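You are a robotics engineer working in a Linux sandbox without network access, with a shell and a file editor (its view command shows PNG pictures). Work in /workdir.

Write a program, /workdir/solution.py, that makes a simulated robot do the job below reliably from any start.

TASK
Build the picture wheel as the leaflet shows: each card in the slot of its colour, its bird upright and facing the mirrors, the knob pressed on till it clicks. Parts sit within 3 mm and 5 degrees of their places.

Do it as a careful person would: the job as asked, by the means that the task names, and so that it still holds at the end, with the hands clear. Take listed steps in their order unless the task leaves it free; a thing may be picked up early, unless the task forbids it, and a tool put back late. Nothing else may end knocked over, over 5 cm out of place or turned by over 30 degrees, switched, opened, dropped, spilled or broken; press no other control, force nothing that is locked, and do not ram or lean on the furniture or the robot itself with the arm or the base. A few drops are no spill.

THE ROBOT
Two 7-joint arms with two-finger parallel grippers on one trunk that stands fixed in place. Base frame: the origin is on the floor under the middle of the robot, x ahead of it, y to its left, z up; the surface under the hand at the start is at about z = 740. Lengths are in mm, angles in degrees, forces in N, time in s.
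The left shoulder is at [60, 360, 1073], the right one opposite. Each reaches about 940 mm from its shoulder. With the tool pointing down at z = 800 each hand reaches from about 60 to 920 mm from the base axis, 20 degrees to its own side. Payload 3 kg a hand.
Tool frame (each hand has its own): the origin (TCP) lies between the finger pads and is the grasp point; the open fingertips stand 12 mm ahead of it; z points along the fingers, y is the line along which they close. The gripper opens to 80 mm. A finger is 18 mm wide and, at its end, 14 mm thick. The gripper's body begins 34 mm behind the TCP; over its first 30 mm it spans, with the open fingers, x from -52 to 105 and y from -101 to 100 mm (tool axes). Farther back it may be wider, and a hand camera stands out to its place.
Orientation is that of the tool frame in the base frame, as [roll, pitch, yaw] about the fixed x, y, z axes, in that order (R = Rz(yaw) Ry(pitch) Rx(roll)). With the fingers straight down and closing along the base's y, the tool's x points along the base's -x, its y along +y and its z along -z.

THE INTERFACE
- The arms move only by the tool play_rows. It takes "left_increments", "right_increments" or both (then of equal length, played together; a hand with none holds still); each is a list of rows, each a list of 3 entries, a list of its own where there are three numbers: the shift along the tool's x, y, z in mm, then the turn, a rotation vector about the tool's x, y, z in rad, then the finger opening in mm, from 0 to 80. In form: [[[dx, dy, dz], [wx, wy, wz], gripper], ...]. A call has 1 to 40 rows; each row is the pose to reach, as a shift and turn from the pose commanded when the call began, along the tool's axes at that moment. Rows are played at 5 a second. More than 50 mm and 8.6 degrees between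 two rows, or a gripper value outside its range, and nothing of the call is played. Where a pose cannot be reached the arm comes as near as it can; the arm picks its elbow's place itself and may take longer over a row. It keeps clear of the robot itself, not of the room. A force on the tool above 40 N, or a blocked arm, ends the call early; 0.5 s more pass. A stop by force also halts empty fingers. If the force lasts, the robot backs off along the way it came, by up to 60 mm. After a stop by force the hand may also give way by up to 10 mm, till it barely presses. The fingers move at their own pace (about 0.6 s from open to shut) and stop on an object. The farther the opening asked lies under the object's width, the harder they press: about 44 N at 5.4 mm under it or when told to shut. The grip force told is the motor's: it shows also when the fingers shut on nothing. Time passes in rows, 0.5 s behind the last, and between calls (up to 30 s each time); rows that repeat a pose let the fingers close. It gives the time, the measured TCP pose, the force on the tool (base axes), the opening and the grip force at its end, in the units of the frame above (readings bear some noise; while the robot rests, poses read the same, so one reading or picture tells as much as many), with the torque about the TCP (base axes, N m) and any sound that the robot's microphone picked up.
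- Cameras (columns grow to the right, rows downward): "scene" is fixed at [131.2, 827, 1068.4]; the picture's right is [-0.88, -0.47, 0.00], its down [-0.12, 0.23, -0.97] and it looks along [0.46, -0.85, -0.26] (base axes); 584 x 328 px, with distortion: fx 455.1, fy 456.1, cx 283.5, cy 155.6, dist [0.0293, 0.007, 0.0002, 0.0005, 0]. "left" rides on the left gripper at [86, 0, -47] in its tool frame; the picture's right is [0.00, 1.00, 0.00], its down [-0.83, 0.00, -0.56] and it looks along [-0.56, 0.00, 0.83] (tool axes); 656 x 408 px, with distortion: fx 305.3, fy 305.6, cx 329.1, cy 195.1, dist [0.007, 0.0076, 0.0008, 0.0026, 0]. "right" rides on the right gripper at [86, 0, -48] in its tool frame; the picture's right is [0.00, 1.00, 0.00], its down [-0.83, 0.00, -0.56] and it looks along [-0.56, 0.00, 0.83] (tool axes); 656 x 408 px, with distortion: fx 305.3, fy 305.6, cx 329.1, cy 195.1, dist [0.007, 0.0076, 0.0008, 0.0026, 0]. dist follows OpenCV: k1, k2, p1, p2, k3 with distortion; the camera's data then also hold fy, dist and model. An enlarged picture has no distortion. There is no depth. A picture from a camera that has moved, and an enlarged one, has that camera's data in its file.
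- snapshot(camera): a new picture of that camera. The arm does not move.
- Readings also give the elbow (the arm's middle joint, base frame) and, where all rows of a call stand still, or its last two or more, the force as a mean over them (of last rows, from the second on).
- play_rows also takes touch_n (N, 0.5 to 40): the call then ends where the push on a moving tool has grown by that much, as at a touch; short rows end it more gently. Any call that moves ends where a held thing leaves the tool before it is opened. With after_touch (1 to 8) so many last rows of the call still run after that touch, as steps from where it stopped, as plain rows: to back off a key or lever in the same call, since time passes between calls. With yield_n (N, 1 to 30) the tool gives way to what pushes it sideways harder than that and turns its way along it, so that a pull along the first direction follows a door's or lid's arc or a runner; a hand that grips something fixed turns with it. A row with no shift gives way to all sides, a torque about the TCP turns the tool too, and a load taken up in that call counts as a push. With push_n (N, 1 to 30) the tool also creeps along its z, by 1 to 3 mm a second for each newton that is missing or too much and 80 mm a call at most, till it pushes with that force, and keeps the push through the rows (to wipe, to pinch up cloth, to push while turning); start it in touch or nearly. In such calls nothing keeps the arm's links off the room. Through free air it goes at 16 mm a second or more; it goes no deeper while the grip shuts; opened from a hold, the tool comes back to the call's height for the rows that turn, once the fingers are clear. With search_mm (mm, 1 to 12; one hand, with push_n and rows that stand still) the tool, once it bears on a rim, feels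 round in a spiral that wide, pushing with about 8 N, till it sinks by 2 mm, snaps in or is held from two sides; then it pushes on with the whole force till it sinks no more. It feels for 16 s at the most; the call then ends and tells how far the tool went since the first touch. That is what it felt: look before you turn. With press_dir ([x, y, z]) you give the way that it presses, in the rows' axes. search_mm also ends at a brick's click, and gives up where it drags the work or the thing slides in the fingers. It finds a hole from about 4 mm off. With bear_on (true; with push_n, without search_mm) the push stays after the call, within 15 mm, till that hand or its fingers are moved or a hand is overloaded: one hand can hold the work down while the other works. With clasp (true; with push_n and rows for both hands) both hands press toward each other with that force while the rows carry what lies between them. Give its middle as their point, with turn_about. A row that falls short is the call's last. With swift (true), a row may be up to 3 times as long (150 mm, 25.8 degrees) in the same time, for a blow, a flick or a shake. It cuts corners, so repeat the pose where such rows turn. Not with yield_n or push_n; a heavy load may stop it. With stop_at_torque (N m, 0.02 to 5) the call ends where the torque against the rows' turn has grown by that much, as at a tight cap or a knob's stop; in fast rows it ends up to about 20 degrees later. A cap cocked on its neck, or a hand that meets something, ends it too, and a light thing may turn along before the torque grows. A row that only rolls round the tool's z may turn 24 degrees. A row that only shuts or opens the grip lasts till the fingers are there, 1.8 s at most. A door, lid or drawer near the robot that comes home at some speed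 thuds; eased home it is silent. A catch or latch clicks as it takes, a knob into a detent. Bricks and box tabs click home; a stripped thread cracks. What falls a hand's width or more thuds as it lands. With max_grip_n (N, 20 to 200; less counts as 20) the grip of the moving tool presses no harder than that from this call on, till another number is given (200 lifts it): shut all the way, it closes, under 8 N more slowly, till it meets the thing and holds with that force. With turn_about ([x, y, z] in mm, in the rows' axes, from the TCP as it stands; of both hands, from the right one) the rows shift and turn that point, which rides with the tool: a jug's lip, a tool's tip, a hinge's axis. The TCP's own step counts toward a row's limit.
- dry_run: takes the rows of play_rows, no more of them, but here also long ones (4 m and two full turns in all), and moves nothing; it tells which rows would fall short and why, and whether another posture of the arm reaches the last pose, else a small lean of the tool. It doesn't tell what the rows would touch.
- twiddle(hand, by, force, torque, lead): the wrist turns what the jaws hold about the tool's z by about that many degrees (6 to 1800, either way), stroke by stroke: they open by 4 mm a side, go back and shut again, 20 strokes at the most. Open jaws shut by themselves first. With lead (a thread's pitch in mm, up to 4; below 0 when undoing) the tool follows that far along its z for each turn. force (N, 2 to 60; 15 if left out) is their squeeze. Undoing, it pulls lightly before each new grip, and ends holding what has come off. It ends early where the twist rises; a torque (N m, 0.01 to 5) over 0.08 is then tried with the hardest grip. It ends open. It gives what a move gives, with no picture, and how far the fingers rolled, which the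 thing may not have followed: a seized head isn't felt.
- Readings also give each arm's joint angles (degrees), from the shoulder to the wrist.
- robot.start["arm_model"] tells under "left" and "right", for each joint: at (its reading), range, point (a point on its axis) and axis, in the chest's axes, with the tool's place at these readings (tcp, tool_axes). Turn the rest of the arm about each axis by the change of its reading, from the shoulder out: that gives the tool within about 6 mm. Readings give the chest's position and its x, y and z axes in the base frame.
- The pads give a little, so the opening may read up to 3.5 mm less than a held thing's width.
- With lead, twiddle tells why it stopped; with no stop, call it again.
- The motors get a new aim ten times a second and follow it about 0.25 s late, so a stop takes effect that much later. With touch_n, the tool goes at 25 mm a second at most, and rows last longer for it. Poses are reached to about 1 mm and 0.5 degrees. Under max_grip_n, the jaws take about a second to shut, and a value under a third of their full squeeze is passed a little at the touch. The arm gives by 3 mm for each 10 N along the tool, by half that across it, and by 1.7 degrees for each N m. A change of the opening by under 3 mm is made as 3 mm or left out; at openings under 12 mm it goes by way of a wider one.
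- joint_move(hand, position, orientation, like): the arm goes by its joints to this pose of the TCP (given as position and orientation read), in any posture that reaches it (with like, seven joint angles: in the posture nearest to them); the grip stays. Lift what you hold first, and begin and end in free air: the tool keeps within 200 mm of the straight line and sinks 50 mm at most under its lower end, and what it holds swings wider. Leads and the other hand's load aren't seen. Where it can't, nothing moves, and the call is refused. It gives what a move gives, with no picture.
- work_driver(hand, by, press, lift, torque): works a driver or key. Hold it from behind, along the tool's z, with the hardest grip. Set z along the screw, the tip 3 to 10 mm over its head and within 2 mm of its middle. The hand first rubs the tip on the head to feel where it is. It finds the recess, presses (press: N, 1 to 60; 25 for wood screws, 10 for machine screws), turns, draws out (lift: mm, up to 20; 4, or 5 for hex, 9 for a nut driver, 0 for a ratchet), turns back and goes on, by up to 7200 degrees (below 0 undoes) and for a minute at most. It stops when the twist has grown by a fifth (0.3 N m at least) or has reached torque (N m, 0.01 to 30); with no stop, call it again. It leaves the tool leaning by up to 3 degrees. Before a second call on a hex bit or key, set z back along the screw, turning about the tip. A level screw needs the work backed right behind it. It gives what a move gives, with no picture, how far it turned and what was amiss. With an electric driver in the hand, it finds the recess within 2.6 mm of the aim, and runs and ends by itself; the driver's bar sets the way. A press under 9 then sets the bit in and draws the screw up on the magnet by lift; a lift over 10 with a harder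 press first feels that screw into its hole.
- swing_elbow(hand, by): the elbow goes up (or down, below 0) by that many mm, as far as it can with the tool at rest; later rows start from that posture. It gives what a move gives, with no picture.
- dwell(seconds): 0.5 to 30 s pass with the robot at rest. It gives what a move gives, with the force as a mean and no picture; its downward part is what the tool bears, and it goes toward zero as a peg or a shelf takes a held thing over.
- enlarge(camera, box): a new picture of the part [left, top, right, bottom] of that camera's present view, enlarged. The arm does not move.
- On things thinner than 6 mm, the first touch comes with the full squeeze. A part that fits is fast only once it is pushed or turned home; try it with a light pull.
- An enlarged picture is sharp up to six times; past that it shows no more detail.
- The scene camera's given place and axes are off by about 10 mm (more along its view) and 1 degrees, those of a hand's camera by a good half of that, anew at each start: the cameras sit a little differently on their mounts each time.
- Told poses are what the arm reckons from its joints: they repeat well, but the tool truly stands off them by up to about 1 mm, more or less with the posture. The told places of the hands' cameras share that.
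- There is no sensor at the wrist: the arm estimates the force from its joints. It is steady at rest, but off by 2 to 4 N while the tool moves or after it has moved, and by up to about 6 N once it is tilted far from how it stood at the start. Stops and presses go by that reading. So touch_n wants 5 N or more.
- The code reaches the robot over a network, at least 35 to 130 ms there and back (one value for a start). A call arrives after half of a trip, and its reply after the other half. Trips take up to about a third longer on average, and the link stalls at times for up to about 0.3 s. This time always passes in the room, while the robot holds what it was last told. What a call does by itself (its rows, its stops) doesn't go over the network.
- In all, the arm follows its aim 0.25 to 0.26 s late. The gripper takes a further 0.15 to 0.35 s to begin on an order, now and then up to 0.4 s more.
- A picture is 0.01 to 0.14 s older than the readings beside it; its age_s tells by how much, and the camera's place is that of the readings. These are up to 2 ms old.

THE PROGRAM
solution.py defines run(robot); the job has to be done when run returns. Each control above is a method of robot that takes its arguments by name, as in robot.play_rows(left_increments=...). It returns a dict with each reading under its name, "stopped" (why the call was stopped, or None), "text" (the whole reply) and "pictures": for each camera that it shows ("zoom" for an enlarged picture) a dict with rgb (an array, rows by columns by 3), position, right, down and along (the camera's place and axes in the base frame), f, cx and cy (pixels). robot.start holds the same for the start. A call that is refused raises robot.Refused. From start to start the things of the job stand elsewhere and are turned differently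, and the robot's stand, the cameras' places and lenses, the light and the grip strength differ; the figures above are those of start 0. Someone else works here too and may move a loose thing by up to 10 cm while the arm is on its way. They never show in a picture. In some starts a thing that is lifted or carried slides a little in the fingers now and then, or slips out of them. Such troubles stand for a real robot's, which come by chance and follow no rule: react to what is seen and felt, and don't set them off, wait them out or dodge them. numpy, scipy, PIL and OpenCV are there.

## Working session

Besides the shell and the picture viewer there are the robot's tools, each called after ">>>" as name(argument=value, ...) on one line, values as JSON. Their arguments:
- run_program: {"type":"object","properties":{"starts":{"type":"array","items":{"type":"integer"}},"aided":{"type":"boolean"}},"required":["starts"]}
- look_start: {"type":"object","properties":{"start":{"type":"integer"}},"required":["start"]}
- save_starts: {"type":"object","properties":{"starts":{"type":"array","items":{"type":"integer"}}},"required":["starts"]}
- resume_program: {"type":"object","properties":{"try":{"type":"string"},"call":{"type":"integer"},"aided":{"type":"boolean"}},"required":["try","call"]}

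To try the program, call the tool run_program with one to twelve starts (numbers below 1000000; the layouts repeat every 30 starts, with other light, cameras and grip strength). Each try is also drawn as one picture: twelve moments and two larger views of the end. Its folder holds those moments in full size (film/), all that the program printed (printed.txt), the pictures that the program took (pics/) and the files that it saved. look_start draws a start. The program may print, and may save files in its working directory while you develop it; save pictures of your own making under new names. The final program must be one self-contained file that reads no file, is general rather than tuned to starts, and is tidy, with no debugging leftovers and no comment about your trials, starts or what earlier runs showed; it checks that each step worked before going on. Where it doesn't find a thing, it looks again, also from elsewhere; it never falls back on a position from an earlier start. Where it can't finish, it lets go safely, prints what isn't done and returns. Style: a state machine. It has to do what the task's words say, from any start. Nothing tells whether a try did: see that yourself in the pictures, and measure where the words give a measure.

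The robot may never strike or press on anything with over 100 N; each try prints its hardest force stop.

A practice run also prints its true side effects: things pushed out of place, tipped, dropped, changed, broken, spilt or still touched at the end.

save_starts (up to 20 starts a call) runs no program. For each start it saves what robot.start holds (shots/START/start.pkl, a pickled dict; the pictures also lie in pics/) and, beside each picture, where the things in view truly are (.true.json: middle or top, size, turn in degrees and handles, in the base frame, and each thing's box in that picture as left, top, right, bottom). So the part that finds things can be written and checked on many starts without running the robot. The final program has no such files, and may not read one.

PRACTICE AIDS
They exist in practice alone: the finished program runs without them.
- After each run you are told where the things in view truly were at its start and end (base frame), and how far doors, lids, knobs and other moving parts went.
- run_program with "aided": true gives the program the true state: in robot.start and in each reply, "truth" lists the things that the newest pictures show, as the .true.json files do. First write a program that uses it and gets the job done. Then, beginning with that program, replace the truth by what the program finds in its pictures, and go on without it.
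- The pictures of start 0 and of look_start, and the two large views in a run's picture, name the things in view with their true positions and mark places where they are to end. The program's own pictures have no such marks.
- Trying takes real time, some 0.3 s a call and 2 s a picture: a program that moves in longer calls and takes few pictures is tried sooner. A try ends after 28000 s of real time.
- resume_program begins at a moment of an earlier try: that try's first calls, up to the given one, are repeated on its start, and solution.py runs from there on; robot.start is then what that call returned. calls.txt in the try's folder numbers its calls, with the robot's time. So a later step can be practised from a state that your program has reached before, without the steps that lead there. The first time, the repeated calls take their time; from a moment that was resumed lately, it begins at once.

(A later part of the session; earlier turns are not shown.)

```bash
cd /workdir && cat dev/hooks.py dev/build.py dev/sum.py dev/replay.py dev/tr.sh dev/knob.sh dev/truth.py; cat tmp/exp1.py; ls runs
```

```text
# ================= dev hooks (not part of the final program)
import pickle as _pk, time as _time, traceback as _tb
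np.set_printoptions(precision=1, suppress=True, linewidth=200)
_TN = {'foot': 'walnut wheel foot', 'bearing': 'brass bearing', 'platter': 'slotted platter', 'drum': 'mirror drum', 'knob': 'ball knob'}
_LOG, _TRUTH, _OUT = [], {}, []
def _say(*a):
    _OUT.append(' '.join(str(x) for x in a))
    if globals().get('_LIVE'): print(_OUT[-1])
class _Rec:
    def __init__(s, r): s.r, s.start, s.Refused, s.clock = r, r.start, r.Refused, 0; _LOG.append(('start', {}, r.start))
    def __getattr__(s, m):
        def call(**kw):
            try: rep = getattr(s.r, m)(**kw)
            except s.Refused as e:
                _LOG.append((m, kw, str(e))); _say('  REFUSED', e); raise
            lite = dict(rep)
            if 'pictures' in rep: lite['pictures'] = {k: {a: b for a, b in p.items() if a != 'rgb'} for k, p in rep['pictures'].items()}
            _LOG.append((m, kw, lite)); s.clock = rep.get('clock', s.clock)
            for t in rep.get('truth') or []: _TRUTH[t['name']] = (t, len(_LOG) - 1)
            if m != 'enlarge':
                extra = [l for l in rep['text'].split('\n') if not l.startswith(('left_', 'right_', 'chest', 'clock')) and 'joints allow' not in l and l.strip()]
                if extra:
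                    h = 'left' if 'left_increments' in kw else 'right'
                    _say('  #%d' % (len(_LOG) - 1), h, rep.get(h + '_position'), 'F', rep.get(h + '_wrist_force'), 'w', rep.get(h + '_grip_width'), ' | '.join(extra)[:200])
            return rep
        return call
def _vs(name, at):
    t, n = _TRUTH.get(_TN.get(name, name + ' bird card'), (None, 0))
    if t is None or n < len(_LOG) - 3: return ''
    mid = {'foot': 59.5, 'bearing': 0, 'platter': 14, 'drum': 31, 'knob': 0}.get(name, 26)
    per = {'platter': 360, 'drum': 45}.get(name, 360); off = {'platter': 90, 'drum': 0}.get(name, -90)
    yaw = '' if name in ('foot', 'bearing', 'knob') else 'dyaw %.1f' % wrap(bearing_of(at[:3, 0]) - t['yaw'] - off, per)
    return 'ERR %s tilt %.0f/%s %s' % (carry(at, Z * mid) - t['centre'], angle(at[:3, 2], Z), t['tilt'], yaw)
def _wrap(cls, m, after):
    f = getattr(cls, m)
    def g(s, *a, **k):
        r = f(s, *a, **k); after(s, r, *a, **k); return r
    setattr(cls, m, g)
_wrap(Job, 'measure', lambda s, r, hand, name, rough: _say('  measure', name, r, s.scene.at[name][:3, 3] if r else rough[:3, 3], _vs(name, s.scene.at[name]) if r else '', 'q %.2f' % _LASTFIT[0][0].quality))
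def _rel(s):
    a, b = _TRUTH.get(_TN.get(s.name, s.name + ' bird card')), _TRUTH.get(_TN['foot'])
    if not a or not b: return ''
    mid = {'bearing': 0, 'platter': 14, 'drum': 31, 'knob': 0}.get(s.name, 26)
    return 'REL %s' % (carry(s.hand.load, Z * mid) - a[0]['centre'] - carry(s.scene.at['foot'], Z * 59.5) + b[0]['centre'])
_wrap(Job, 'refit_load', lambda s, r, *a, **k: _say('  load moved %.1f' % r, 'hold', s.hand.hold[:3, 3], 'lean %.1f' % angle(s.hand.hold[:3, 2], -Z), _rel(s), 'q', [round(float(b.quality), 2) for b in _LASTFIT[0]]))
_wrap(Scene, 'seated_fit', lambda s, r, views, name: _say('  at seat', name, 'q %.2f' % r.quality, 'off', (inverse(s.seat(name)) @ r.pose)[:3, 3], 'lean %.1f' % angle(r.pose[:3, 2], Z), 'yaw %.1f' % wrap(bearing_of(r.pose[:3, 0]) - bearing_of(s.seat(name)[:3, 0]), 45), _vs(name, r.pose)))
_wrap(Job, 'calibrate', lambda s, r, hand: _say('  calibrated', hand.name, hand.eye[:3, 3], s.scene.at['foot'][:3, 3], _vs('foot', s.scene.at['foot']), 'q %.2f' % _LASTFIT[0][0].quality))
_wrap(Job, 'best_grasp', lambda s, r: _say('  grasp at', r[:3, 3], 'yaw %.0f' % yaw_of(r), 'lean %.0f' % angle(r[:3, 2], -Z)))
_wrap(Job, 'straighten', lambda s, r, c: _say('  straightened', c))
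_wrap(Job, 'twist_drum', lambda s, r, by, back: _say('  twisted drum %.1f' % by))
_wrap(Hand, 'lower', lambda s, r, *a, **k: _say('  lower left %.1f' % r, 'F', s.read('wrist_force')))
_wrap(Hand, 'raise_elbow', lambda s, r: _say('  elbow', s.name, _LOG[-2][2].get(s.name + '_joint angles'), '->', s.read('joint angles')))
_wrap(Hand, 'stay', lambda s, r, n, **k: 'push_n' in k and _say('  pushed', s.read('position'), s.read('wrist_force'), s.clicked))
_LASTFIT = [None]; _FITS = []
_fit = fit
def fit(views, bodies, *a, **k):
    r = _fit(views, bodies, *a, **k); _LASTFIT[0] = bodies
    if globals().get('_LIVE'): _FITS.append((len(_LOG) - 1 - _SKEW[0], views, [Body(b.shapes, b.pose) for b in bodies], [b.quality for b in bodies], list(k.get('among', a[1] if len(a) > 1 else ())), [v.error.copy() for v in views]))
    return r
_fh = find_hole
def find_hole(view, centre):
    w, sc = _fh(view, centre); _say('  hole', w * 10, 'alpha %.0f score %.2f' % (angle(w, -Z), sc), _TRUTH.get('ball knob', ({},))[0].get('tilt')); return w, sc
_SNAPS = []
import copy as _copy
def _snap(j):
    plain = lambda o, skip: {k: v for k, v in vars(o).items() if k not in skip}
    lf = j.scene.leaflet
    return _copy.deepcopy(dict(job=plain(j, ('left', 'right', 'hand', 'other', 'scene', 'views')), hand=j.hand.name, scene=plain(j.scene, ('leaflet', 'wheel_shapes')),
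        leaflet=None if lf is None else (lf.shapes[0].points, lf.pose), hands={h.name: (plain(h, ('robot', 'readings', 'mount')), vars(h.mount)) for h in (j.left, j.right)}))
def _restore(robot, d):
    j = Job.__new__(Job); readings = [robot.start]
    if not globals().get('_RESUMED_READING') is None and 'left_position' not in robot.start: readings = [_RESUMED_READING]
    for n, (hv, mv) in d['hands'].items():
        h = Hand.__new__(Hand); vars(h).update(hv); h.robot, h.readings = robot, readings; h.shoulder = np.array([60., 360 * h.side, 1073]); h.clicked = hv.get('clicked', False); h.mount = Mount.__new__(Mount); vars(h.mount).update(mv); setattr(j, n, h)
    j.scene = Scene(); vars(j.scene).update(d['scene']); j.scene.set_built(j.scene.built)
    if d['leaflet']: j.scene.leaflet = Body([Shape(d['leaflet'][0])], d['leaflet'][1])
    vars(j).update(globals().get('_DEFAULTS', {})); vars(j).update(d['job']); j.views = []; j.hand = getattr(j, d['hand']); j.other = j.partner(j.hand)
    return j
def _state(m):
    f = getattr(Job, m)
    def g(s):
        _say('[%s %s] #%d t=%.0f' % (m, s.name, len(_LOG) - 1, s.left.robot.clock))
        _SNAPS.append((len(_LOG) - 1, m, _snap(s)))
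        try: return f(s)
        except Trouble as e:
            _say('  TROUBLE', e, '#%d' % (len(_LOG) - 1), 'q', [round(float(b.quality), 2) for b in _LASTFIT[0] or []]); raise
    setattr(Job, m, g)
for _m in 'survey locate grasp inspect_card inspect_knob set_down aim insert check turn_wheel review recover give_up finish press stand_up'.split():
    if hasattr(Job, _m): _state(_m)
def run(robot):
    global _JOB
    rec = _Rec(robot); t0 = _time.process_time()
    try:
        if globals().get('_RESUME'):
            _JOB = _restore(rec, _RESUME[2]); _JOB.run(getattr(_JOB, _RESUME[1]))
        else:
            _JOB = Job(rec); _JOB.run()
    except Exception as e:
        if globals().get('_LIVE'): raise
        _say(_tb.format_exc()); print(_tb.format_exc()[-600:])
    finally:
        if not globals().get('_LIVE'):
            _pk.dump(_LOG, open('rec.pkl', 'wb')); _pk.dump(_SNAPS, open('snaps.pkl', 'wb')); open('trace.txt', 'w').write('\n'.join(_OUT) + '\n')
            print('calls', len(_LOG), 'clock', rec.clock, 'cpu %.0f' % (_time.process_time() - t0))
"""build.py [final] [resume RUN CALL [state]] [extra.py]"""
import sys,glob,re,pickle,base64
s=''.join(open(f).read() if i==0 else '\n'+open(f).read() for i,f in enumerate(sorted(glob.glob('/workdir/src/*.py'))))
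s=re.sub(r'\n{4,}','\n\n\n',s).rstrip()+'\n'
if 'final' not in sys.argv: s+=open('/workdir/dev/hooks.py').read()
def resume_text(run,call,state=None):
    snap=[x for x in pickle.load(open(f'/workdir/runs/{run}/snaps.pkl','rb')) if x[0]==call and state in (None,x[1])][-1]
    L=pickle.load(open(f'/workdir/runs/{run}/rec.pkl','rb'))
    last=[{k:v for k,v in e[2].items() if k.startswith(('left_','right_'))} for e in L[:call+1] if isinstance(e[2],dict) and 'left_position' in e[2]][-1]
    print('resume at',snap[:2])
    return '\nimport base64\n_RESUME, _RESUMED_READING = _pk.loads(base64.b64decode(%r))\n'%base64.b64encode(pickle.dumps((snap,last)))
if __name__=='__main__':
    A=sys.argv[1:]
    if 'resume' in A:
        i=A.index('resume'); s+=resume_text(A[i+1],int(A[i+2]),A[i+3] if len(A)>i+3 and not A[i+3].endswith('.py') else None)
    for a in A:
        if a.endswith('.py'): s+=open(a).read()
    open('/workdir/solution.py','w').write(s); compile(s,'solution.py','exec'); print(len(s.split('\n')),'lines')
"""sum.py NNN : short summary of all tries of a batch (troubles, force stops, final truth check when aided)"""
import sys,glob,pickle,re,numpy as np
C='red orange yellow green teal blue purple pink'.split()
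wrap=lambda d,p=360:(d+p/2)%p-p/2
for d in sorted(glob.glob(f'/workdir/runs/{sys.argv[1]}_start*'),key=lambda x:int(x.split('start')[-1])):
    try: L=pickle.load(open(d+'/rec.pkl','rb'))
    except Exception as e: print(d,e); continue
    T={}
    for e in L:
        if isinstance(e[2],dict):
            for t in e[2].get('truth') or []: T[t['name']]=t
    o=''
    if T:
        try:
            f=np.array(T['walnut wheel foot']['centre']); py=T['slotted platter']['yaw']; w=[0,0,0]
            for k,c in enumerate(C):
                t=T[c+' bird card']; az=np.radians(py+90-45*k)
                w=np.maximum(w,[np.linalg.norm(np.array(t['centre'])-[f[0]+70*np.cos(az),f[1]+70*np.sin(az),812]),abs(wrap(t['yaw']-py+45*k)),t['tilt']])
            o='cards off %.1f yaw %.0f tilt %.0f | drum %.0f z%.0f | knob z%.0f'%(*w,wrap(T['mirror drum']['yaw']-py,45),T['mirror drum']['centre'][2],T['ball knob']['centre'][2])
        except KeyError as e: o='? %s'%e
    tr=open(d+'/trace.txt').read()
    n=lambda p:len(re.findall(p,tr))
    print('==',d.split('/')[-1],'t=%.0f'%[e[2]['clock'] for e in L if isinstance(e[2],dict) and 'clock' in e[2]][-1],o,'| elbow',n('  elbow'),'short',n('out of reach'),'feel',n('  pushed'),'setdown',n(r'\[set_down'),'str',n('straightened'),'tw',n('twisted'))
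    for l in tr.split('\n'):
        if 'TROUBLE' in l or 'REFUSED' in l or 'Error' in l or 'left the tool' in l or ('heard' in l and 'heard: snap' not in l) or 'above 40' in l or 'blocked' in l: print('   ',re.sub(r'np.float64|\s+',' ',l)[:170])
"""replay.py RUN [calls..] [own]: feeds a recorded run's replies to the present code, state by state from the recorded snapshots."""
import sys,pickle,glob,os,copy
import numpy as np, cv2
sys.path.insert(0,'/workdir/dev')
class End(BaseException): pass
def load(run,own=False):
    import build
    G={'_LIVE':True,'__name__':'sol','_SKEW':[0]}
    exec(compile(open(f'{run}/solution.py').read() if own else build.s,'solution.py','exec'),G)
    if not own: G['Hand'].reach=lambda s,*t,**k: s.move(*t)
    return G
def replay(run,want=None,own=False,G=None,recal=True,states=None):
    L=pickle.load(open(f'{run}/rec.pkl','rb')); G=G or load(run,own); S=pickle.load(open(f'{run}/snaps.pkl','rb'))
    fs=sorted(glob.glob(f'{run}/pics/*_zoom.png'),key=lambda f:int(os.path.basename(f).split('_')[0]))
    fs=fs[len(fs)-sum(1 for e in L if e[0]=='enlarge' and not isinstance(e[2],str)):]
    moved=lambda e: isinstance(e[2],dict) and 'left_position' in e[2] and e[0]!='enlarge'
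    class R:
        class Refused(Exception): pass
        start=L[0][2]; n=0; extra=0; hi=0
        def __getattr__(s,m):
            def call(**kw):
                if m=='dry_run' and L[min(s.n+1,len(L)-1)][0]!='dry_run': return {'text':''}
                if m!='enlarge' and (s.n>=s.hi or L[s.n+1][0]!=m or ('left_increments' in kw)!=('left_increments' in L[s.n+1][1])):
                    s.extra+=1
                    if s.extra>8: print('diverged at',s.n); raise End
                    G['_SKEW'][0]+=1
                    return dict([e[2] for e in L[:s.n+1] if moved(e)][-1],stopped=None)
                s.extra=0
                while m=='enlarge' and s.n<s.hi and L[s.n+1][0]!='enlarge':
                    s.n+=1; G['_SKEW'][0]-=1
                    if moved(L[s.n]): G['_JOB'].left.readings[0]=L[s.n][2]
                s.n+=1
                if s.n>s.hi or m=='enlarge' and kw['camera']!=L[s.n][1]['camera']: print('diverged (camera) at',s.n); raise End
                rep=L[s.n][2]
                if isinstance(rep,str): raise s.Refused(rep)
                rep=dict(rep)
                if m=='enlarge':
                    k=sum(1 for e in L[:s.n] if e[0]=='enlarge' and not isinstance(e[2],str))
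                    rep['pictures']={'zoom':dict(rep['pictures']['zoom'],rgb=cv2.imread(fs[k])[...,::-1].copy())}
                return rep
            return call
    mounts=None
    for i,(n,state,snap) in enumerate(S):
        hi=S[i+1][0] if i+1<len(S) else len(L)-1
        if hi==n or not hasattr(G['Job'],state): continue
        if want and not any(n<c<=hi for c in want): continue
        if states and state not in states: continue
        r=R(); r.n,r.hi=n,hi; G['_SKEW'][0]=0; rec=G['_Rec'](r); G['_LOG'][:]=L[:n+1]
        for k,e in enumerate(L[:n+1]):
            for t in (e[2].get('truth') or [] if isinstance(e[2],dict) else []): G['_TRUTH'][t['name']]=(t,k)
        j=G['_JOB']=G['_restore'](rec,copy.deepcopy(snap)); j.left.readings[0]=[e[2] for e in L[:n+1] if moved(e)][-1]
        if mounts:
            for h in (j.left,j.right): vars(h.mount).update(mounts[h.name])
        try: getattr(j,state)()
        except (End,G['Trouble']): pass
        if state=='survey' and recal and getattr(j,'calibrated',0): mounts={h.name:dict(vars(h.mount)) for h in (j.left,j.right)}
    return G
def draw(G,entry):
    n,views,bodies,q,among,errs=entry; out=[]
    for view,er in zip(views,errs):
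        view.error=er; im=np.clip(view.rgb,0,255).astype(np.uint8).copy()
        for b in bodies:
            S=G['outline'](view,b,[o for o in bodies if o is not b]+among)
            if not S: continue
            off,w=G['match_edges'](view,S,3); tol=max(1.3,.2*view.scale(b.place))
            for p,o,ww in zip(np.vstack([s[2] for s in S]),off,w):
                cv2.circle(im,(int(p[0]*16),int(p[1]*16)),22,(0,255,0) if abs(o)<tol and ww>.15 else (255,0,255),-1,cv2.LINE_AA,4)
        cv2.putText(im,'#%d q %s'%(n,np.round(q,2)),(5,20),0,.6,(255,255,0),2); out.append(cv2.resize(im,(656,408)))
    return out
def sheet(ims,path='/workdir/tmp/a.png',cols=3,scale=1.):
    cols=min(cols,len(ims)); ims=ims+[np.zeros_like(ims[0])]*(-len(ims)%cols)
    W=np.vstack([np.hstack(ims[k:k+cols]) for k in range(0,len(ims),cols)])
    cv2.imwrite(path,cv2.resize(W,None,fx=scale,fy=scale,interpolation=cv2.INTER_AREA)[...,::-1])
if __name__=='__main__':
    run=sys.argv[1]; calls=[int(a) for a in sys.argv[2:] if a.isdigit()]
    G=replay(run,calls,own='own' in sys.argv)
    ims=[]
    for c in calls:
        e=[f for f in G['_FITS'] if f[0]==c]
        if e: ims+=draw(G,e[-1])
    if ims: sheet(ims,scale=.8)
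#!/bin/bash
# tr.sh RUN [grep pattern]
sed -E 's/the force on the tool changed by as much as was asked.*/TOUCH/; s/np.float64\(([0-9.]+)\)/\1/g; s/ +/ /g; s/tilt //g' /workdir/runs/$1/trace.txt | cut -c1-${W:-200}
W=${W:-150} /workdir/dev/tr.sh $1 | awk '/\[locate knob/{f=1} f' | grep -v "at seat [a-jl-z]\|elbow\|score 0.[0-2]\|\[grasp\|\[locate\|\[recover\|\[inspect" | head -${2:-30}
import sys,pickle
L=pickle.load(open(f'/workdir/runs/{sys.argv[1]}/rec.pkl','rb')); last={}
lo,hi=(int(a) for a in sys.argv[3:5]) if len(sys.argv)>3 else (0,9999)
for i,(m,kw,r) in enumerate(L):
    if isinstance(r,dict):
        for t in r.get('truth') or []:
            if sys.argv[2] in t['name']:
                k=(t['centre'],t.get('yaw'),t.get('tilt'))
                if k!=last.get(t['name']) and lo<=i<=hi: print(i,t['name'],*k)
                last[t['name']]=k

def run(robot):
    rec = _Rec(robot); j = _restore(rec, _RESUME[2]); hand, scene = j.hand, j.scene
    def tell(tag):
        t = _TRUTH.get('ball knob', ({'centre':0,'tilt':0,'yaw':0},))[0]; print(tag, t['centre'], t['tilt'], t['yaw'], 'tool', hand.read('position'), 'F', hand.read('wrist_force'), 'g', hand.read('gripper_force'), hand.width)
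    try:
        tell('start')
        holder = np.array([535., -264, 757])
        hand.look()
        j.travel(hand, j.raised(hand, hand.vantage(holder, 150, 30, 0))); hand.look(holder, 25)
        spot = np.array([620., -400, 752])
        tool = pose(spot - tool_axes(40) @ hand.hold[:3, 3], tool_axes(40))
        j.travel(hand, shifted(tool, Z * 10)); hand.grip(0, 20); tell('above')
        hand.lower(shifted(tool, -Z * 5), touch=6, step=2); tell('down')
        for force, way in ((6, 1), (10, -1), (15, 1), (20, -1)):
            hand.stay(5, push_n=force)
            hand.move(hand.tool @ pose(X * 12 * way), step=2, push_n=force); tell('drag %d' % force)
    except Exception: print(_tb.format_exc()[-500:])
002_start1
004_start0
005_start0
006_start0
007_start0
008_start18
008_start2
008_start4
009_start0
009_start18
009_start2
010_start0
010_start18
010_start2
011_start2
012_start0
012_start18
012_start2
012_start4
013_start18
014_start18
015_start0
015_start14
015_start19
015_start26
015_start27
015_start3
015_start4
015_start8
016_start8
017_start8
```

View /workdir/start0/pics/000_right.png

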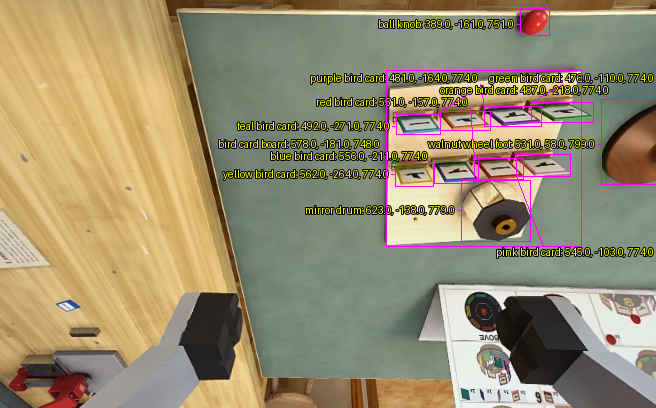

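```bash
cd /workdir && ls runs/015_start8 runs/015_start8/film; cat runs/017_start8/printed.txt | head -30; python dev/sum.py 015 | cut -c1-150 | head -70; cat dev/layouts.py; python dev/layouts.py | head -40
```

```text
runs/015_start8:
calls.txt
film
film.png
pics
printed.txt
rec.pkl
snaps.pkl
solution.py
trace.txt

runs/015_start8/film:
00_0s.png
01_54s.png
02_109s.png
03_236s.png
04_373s.png
05_582s.png
06_807s.png
07_998s.png
08_1237s.png
09_1690s.png
10_2084s.png
11_2528s.png
start 0 0 0 tool [467.7, -205.8, 783.2] F [1.3, 0.5, -1.3] g 35.4 22.2
above [619.0, -399.0, 762.0] 165 -68.0 tool [619.6, -399.5, 768.8] F [-0.1, 0.7, -1.4] g 21.3 22.2
down [619.0, -399.0, 752.0] 166 -68.0 tool [619.9, -399.6, 758.5] F [-1.6, 0.5, -0.4] g 22.0 22.2
drag 6 [613.0, -406.0, 751.0] 156 -66.0 tool [613.2, -406.4, 758.0] F [1.8, 2.2, 4.7] g 21.8 22.2
drag 10 [619.0, -402.0, 751.0] 158 -67.0 tool [619.6, -402.8, 757.6] F [-6.4, -4.9, 10.8] g 21.1 22.2
drag 15 [616.0, -405.0, 751.0] 136 -64.0 tool [616.1, -405.6, 755.9] F [5.2, 5.6, 12.9] g 19.4 22.2
drag 20 [620.0, -402.0, 752.0] 161 -68.0 tool [620.6, -402.2, 753.3] F [-7.2, -2.7, 20.4] g 19.8 22.2
== 015_start0 t=1209 cards off 1.1 yaw 0 tilt 0 | drum 2 z817 | knob z11 | elbow 23 short 0 feel 0 setdown 12 str 0 tw 1
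     #640 right [461.7, -106.4, 1046.4] F [-1.2, 1.2, 0.7] w 0.0 heard: thud | stopped in row 11 (right hand): the held thing left the tool; the comma
     TROUBLE the knob slipped out of the fingers #640 q [0.97]
     #641 right [461.4, -106.9, 1046.1] F [-1.1, 0.7, 0.2] w 13.0 heard: thud
     TROUBLE the knob is nowhere to be seen #660 q [0.06]
     TROUBLE the knob is nowhere to be seen #678 q [0.04]
     TROUBLE the knob is nowhere to be seen #698 q [0.08]
     TROUBLE the knob is nowhere to be seen #716 q [0.05]
     TROUBLE the knob is nowhere to be seen #734 q [0.04]
== 015_start3 t=1087 cards off 1.5 yaw 1 tilt 0 | drum 1 z817 | knob z861 | elbow 21 short 0 feel 2 setdown 9 str 1 tw 1
== 015_start4 t=844 cards off 1.3 yaw 1 tilt 1 | drum 0 z817 | knob z751 | elbow 15 short 0 feel 0 setdown 1 str 0 tw 3
     TROUBLE the fingers met something on their way to the knob #434 q [0.99]
     TROUBLE the fingers met something on their way to the knob #451 q [0.97]
     TROUBLE the fingers met something on their way to the knob #466 q [0.99]
     TROUBLE the fingers met something on their way to the knob #480 q [0.96]
     TROUBLE the fingers met something on their way to the knob #492 q [0.93]
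     TROUBLE the fingers met something on their way to the knob #507 q [0.96]
     TROUBLE the fingers met something on their way to the knob #521 q [0.95]
     TROUBLE the fingers met something on their way to the knob #533 q [0.95]
== 015_start8 t=2528 cards off 0.8 yaw 1 tilt 0 | drum 0 z817 | knob z752 | elbow 27 short 0 feel 0 setdown 39 str 1 tw 2
     TROUBLE the fingers met something on their way to the knob #1463 q [0.94]
== 015_start14 t=403 cards off 475.5 yaw 163 tilt 90 | drum 0 z817 | knob z751 | elbow 1 short 0 feel 0 setdown 1 str 0 tw 0
     TROUBLE the red does not lie in the fingers as it should #133 q [0.0, 0.79]
     TROUBLE the red does not lie in the fingers as it should #141 q [0.0, 0.8]
     TROUBLE the red does not lie in the fingers as it should #149 q [0.0, 0.8]
     TROUBLE the red does not lie in the fingers as it should #157 q [0.0, 0.81]
     TROUBLE the red does not lie in the fingers as it should #165 q [0.0, 0.79]
     TROUBLE the red does not lie in the fingers as it should #173 q [0.0, 0.8]
     TROUBLE the red does not lie in the fingers as it should #181 q [0.0, 0.8]
     TROUBLE the red does not lie in the fingers as it should #189 q [0.0, 0.8]
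== 015_start19 t=481 cards off 307.4 yaw 158 tilt 1 | drum 0 z817 | knob z752 | elbow 25 short 22 feel 0 setdown 0 str 0 tw 0
     TROUBLE the right hand did not get where it should #177 q [0.31]
     TROUBLE the right hand did not get where it should #195 q [0.23]
     TROUBLE the right hand did not get where it should #213 q [0.25]
     TROUBLE the right hand did not get where it should #231 q [0.31]
     TROUBLE the right hand did not get where it should #249 q [0.25]
     TROUBLE the right hand did not get where it should #267 q [0.25]
     TROUBLE the right hand did not get where it should #281 q [0.31]
     TROUBLE the right hand did not get where it should #305 q [0.11]
== 015_start26 t=402 cards off 535.4 yaw 158 tilt 0 | drum 0 z817 | knob z751 | elbow 9 short 0 feel 0 setdown 1 str 0 tw 0
     TROUBLE the red does not lie in the fingers as it should #143 q [0.0, 0.83]
     TROUBLE the red does not lie in the fingers as it should #151 q [0.0, 0.84]
     TROUBLE the red does not lie in the fingers as it should #159 q [0.0, 0.83]
     TROUBLE the red does not lie in the fingers as it should #167 q [0.0, 0.83]
     TROUBLE the red does not lie in the fingers as it should #175 q [0.0, 0.83]
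     TROUBLE the red does not lie in the fingers as it should #183 q [0.0, 0.83]
     TROUBLE the red does not lie in the fingers as it should #191 q [0.0, 0.83]
     TROUBLE the red does not lie in the fingers as it should #199 q [0.0, 0.82]
== 015_start27 t=418 cards off 565.1 yaw 158 tilt 0 | drum 0 z817 | knob z751 | elbow 17 short 0 feel 0 setdown 1 str 0 tw 0
     TROUBLE the red does not lie in the fingers as it should #144 q [0.0, 0.82]
     TROUBLE the red does not lie in the fingers as it should #154 q [0.0, 0.84]
     TROUBLE the red does not lie in the fingers as it should #164 q [0.0, 0.83]
     TROUBLE the red does not lie in the fingers as it should #174 q [0.0, 0.83]
     TROUBLE the red does not lie in the fingers as it should #184 q [0.0, 0.83]
     TROUBLE the red does not lie in the fingers as it should #194 q [0.0, 0.82]
     TROUBLE the red does not lie in the fingers as it should #204 q [0.0, 0.83]
     TROUBLE the red does not lie in the fingers as it should #214 q [0.0, 0.83]
import json,pickle,glob
for s in range(30):
    T={}
    for c in ['scene','left','right']:
        for t in json.load(open(f'shots/{s}/pics/000_{c}.true.json'))['things']:
            T.setdefault(t['name'],t)
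    st=pickle.load(open(f'shots/{s}/start.pkl','rb'))
    print(s,'L',st['left_position'],'R',st['right_position'],'scene',st['pictures']['scene']['position'], len(T))
    for n,t in T.items():
        if 'bird card' in n and 'board' not in n: continue
        print('    ',n,t['centre'],t['size'],t['yaw'],t['tilt'],t['foot_top_z'])
    print('    ',[(n.split()[0],t['centre'][:2],t['yaw'],t['tilt']) for n,t in T.items() if 'bird card' in n and 'board' not in n])
0 L [521.8, 135.4, 1035.8] R [437.4, -363.1, 1079.6] scene [ 131.2  827.  1068.4] 15
     walnut wheel foot [531.0, 58.0, 799.0] [120.0, 120.0, 119.0] 46.0 0 [740.0, 859.0]
     brass bearing [464.0, 347.0, 753.0] [28.0, 28.0, 10.0] -64.0 0 [748.0, 758.0]
     slotted platter [625.0, 348.0, 762.0] [170.0, 170.0, 28.0] -46.0 0 [748.0, 776.0]
     mirror drum [623.0, -138.0, 779.0] [68.0, 68.0, 62.0] -11.0 0 [748.0, 810.0]
     ball knob [389.0, -161.0, 751.0] [24.0, 24.0, 23.0] 48.0 78 [735.0, 768.0]
     platter board [590.0, 349.0, 750.0] [200.0, 260.0, 20.0] -91.0 0 [740.0, 760.0]
     bird card board [578.0, -181.0, 748.0] [220.0, 260.0, 17.0] -84.0 0 [740.0, 757.0]
     [('red', [551.0, -157.0], -84.0, 0), ('orange', [487.0, -218.0], -84.0, 0), ('yellow', [562.0, -264.0], -84.0, 0), ('green', [476.0, -110.0], -84.0, 0), ('teal', [492.0, -271.0], -84.0, 0), ('blue', [556.0, -211.0], -84.0, 0), ('purple', [481.0, -164.0], -84.0, 0), ('pink', [545.0, -103.0], -84.0, 0)]
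1 L [560.6, 42.6, 1064.4] R [549.6, -428.9, 1042.7] scene [ 211.  1068.7 1392.5] 15
     walnut wheel foot [632.0, 30.0, 799.0] [120.0, 120.0, 119.0] 137.0 0 [740.0, 859.0]
     brass bearing [506.0, 381.0, 753.0] [28.0, 28.0, 10.0] 83.0 0 [748.0, 758.0]
     slotted platter [644.0, 289.0, 762.0] [170.0, 170.0, 28.0] -55.0 0 [748.0, 776.0]
     mirror drum [698.0, -277.0, 779.0] [68.0, 68.0, 62.0] 170.0 0 [748.0, 810.0]
     ball knob [633.0, -333.0, 759.0] [24.0, 24.0, 23.0] -125.0 0 [748.0, 771.0]
     bird card board [599.0, -279.0, 748.0] [220.0, 260.0, 17.0] -98.0 0 [740.0, 757.0]
     platter board [610.0, 294.0, 750.0] [200.0, 260.0, 20.0] -100.0 0 [740.0, 760.0]
     [('red', [578.0, -249.0], -98.0, 0), ('orange', [501.0, -293.0], -98.0, 0), ('yellow', [563.0, -356.0], -98.0, 0), ('green', [516.0, -186.0], -98.0, 0), ('teal', [493.0, -346.0], -98.0, 0), ('blue', [570.0, -303.0], -98.0, 0), ('purple', [508.0, -239.0], -98.0, 0), ('pink', [585.0, -196.0], -98.0, 0)]
2 L [478.5, 76.5, 1038.4] R [554.2, -414.8, 1032.0] scene [ 266.3  853.7 1118.6] 15
     walnut wheel foot [454.0, 73.0, 799.0] [120.0, 120.0, 119.0] 107.0 0 [740.0, 859.0]
     brass bearing [451.0, 318.0, 753.0] [28.0, 28.0, 10.0] -44.0 0 [748.0, 758.0]
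     slotted platter [615.0, 326.0, 762.0] [170.0, 170.0, 28.0] -47.0 0 [748.0, 776.0]
     mirror drum [694.0, -70.0, 775.0] [68.0, 68.0, 62.0] -140.0 7 [738.0, 812.0]
     ball knob [717.0, -301.0, 759.0] [24.0, 24.0, 23.0] -5.0 0 [748.0, 771.0]
     bird card board [591.0, -213.0, 748.0] [220.0, 260.0, 17.0] -91.0 0 [740.0, 757.0]
     platter board [580.0, 327.0, 750.0] [200.0, 260.0, 20.0] -92.0 0 [740.0, 760.0]
     [('red', [567.0, -186.0], -91.0, 0), ('orange', [496.0, -239.0], -91.0, 0), ('yellow', [565.0, -294.0], -91.0, 0), ('green', [497.0, -131.0], -91.0, 0), ('teal', [495.0, -293.0], -91.0, 0), ('blue', [566.0, -240.0], -91.0, 0), ('purple', [497.0, -185.0], -91.0, 0), ('pink', [567.0, -132.0], -91.0, 0)]
3 L [404.6, 66.1, 1065.4] R [448.0, -405.8, 1015.2] scene [ 224.1  860.9 1136.5] 15
     walnut wheel foot [485.0, 90.0, 799.0] [120.0, 120.0, 119.0] -63.0 0 [740.0, 859.0]
     brass bearing [485.0, 319.0, 753.0] [28.0, 28.0, 10.0] -91.0 0 [748.0, 758.0]
     slotted platter [620.0, 316.0, 762.0] [170.0, 170.0, 28.0] -46.0 0 [748.0, 776.0]
     mirror drum [651.0, -201.0, 779.0] [68.0, 68.0, 62.0] -151.0 0 [748.0, 810.0]
     ball knob [705.0, -382.0, 751.0] [24.0, 24.0, 23.0] -104.0 117 [733.0, 770.0]
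     bird card board [587.0, -216.0, 748.0] [220.0, 260.0, 17.0] -89.0 0 [740.0, 757.0]
     platter board [585.0, 317.0, 750.0] [200.0, 260.0, 20.0] -91.0 0 [740.0, 760.0]
     [('red', [562.0, -189.0], -89.0, 0), ('orange', [493.0, -245.0], -89.0, 0), ('yellow', [564.0, -297.0], -89.0, 0), ('green', [491.0, -137.0], -89.0, 0), ('teal', [494.0, -299.0], -89.0, 0), ('blue', [563.0, -243.0], -89.0, 0), ('purple', [492.0, -191.0], -89.0, 0), ('pink', [561.0, -135.0], -89.0, 0)]
4 L [582.0, -17.1, 1067.0] R [446.1, -462.9, 1052.2] scene [ 298.3  830.4 1255.8] 15
     walnut wheel foot [372.0, -8.0, 799.0] [120.0, 120.0, 119.0] 78.0 0 [740.0, 859.0]
     brass bearing [386.0, 336.0, 753.0] [28.0, 28.0, 10.0] -100.0 0 [748.0, 758.0]
     slotted platter [519.0, 312.0, 762.0] [170.0, 170.0, 28.0] -55.0 0 [748.0, 776.0]Traceback (most recent call last):
  File "/workdir/dev/layouts.py", line 11, in <module>
    print('    ',n,t['centre'],t['size'],t['yaw'],t['tilt'],t['foot_top_z'])
    ~~~~~^^^^^^^^^^^^^^^^^^^^^^^^^^^^^^^^^^^^^^^^^^^^^^^^^^^^^^^^^^^^^^^^^^^
BrokenPipeError: [Errno 32] Broken pipe
```

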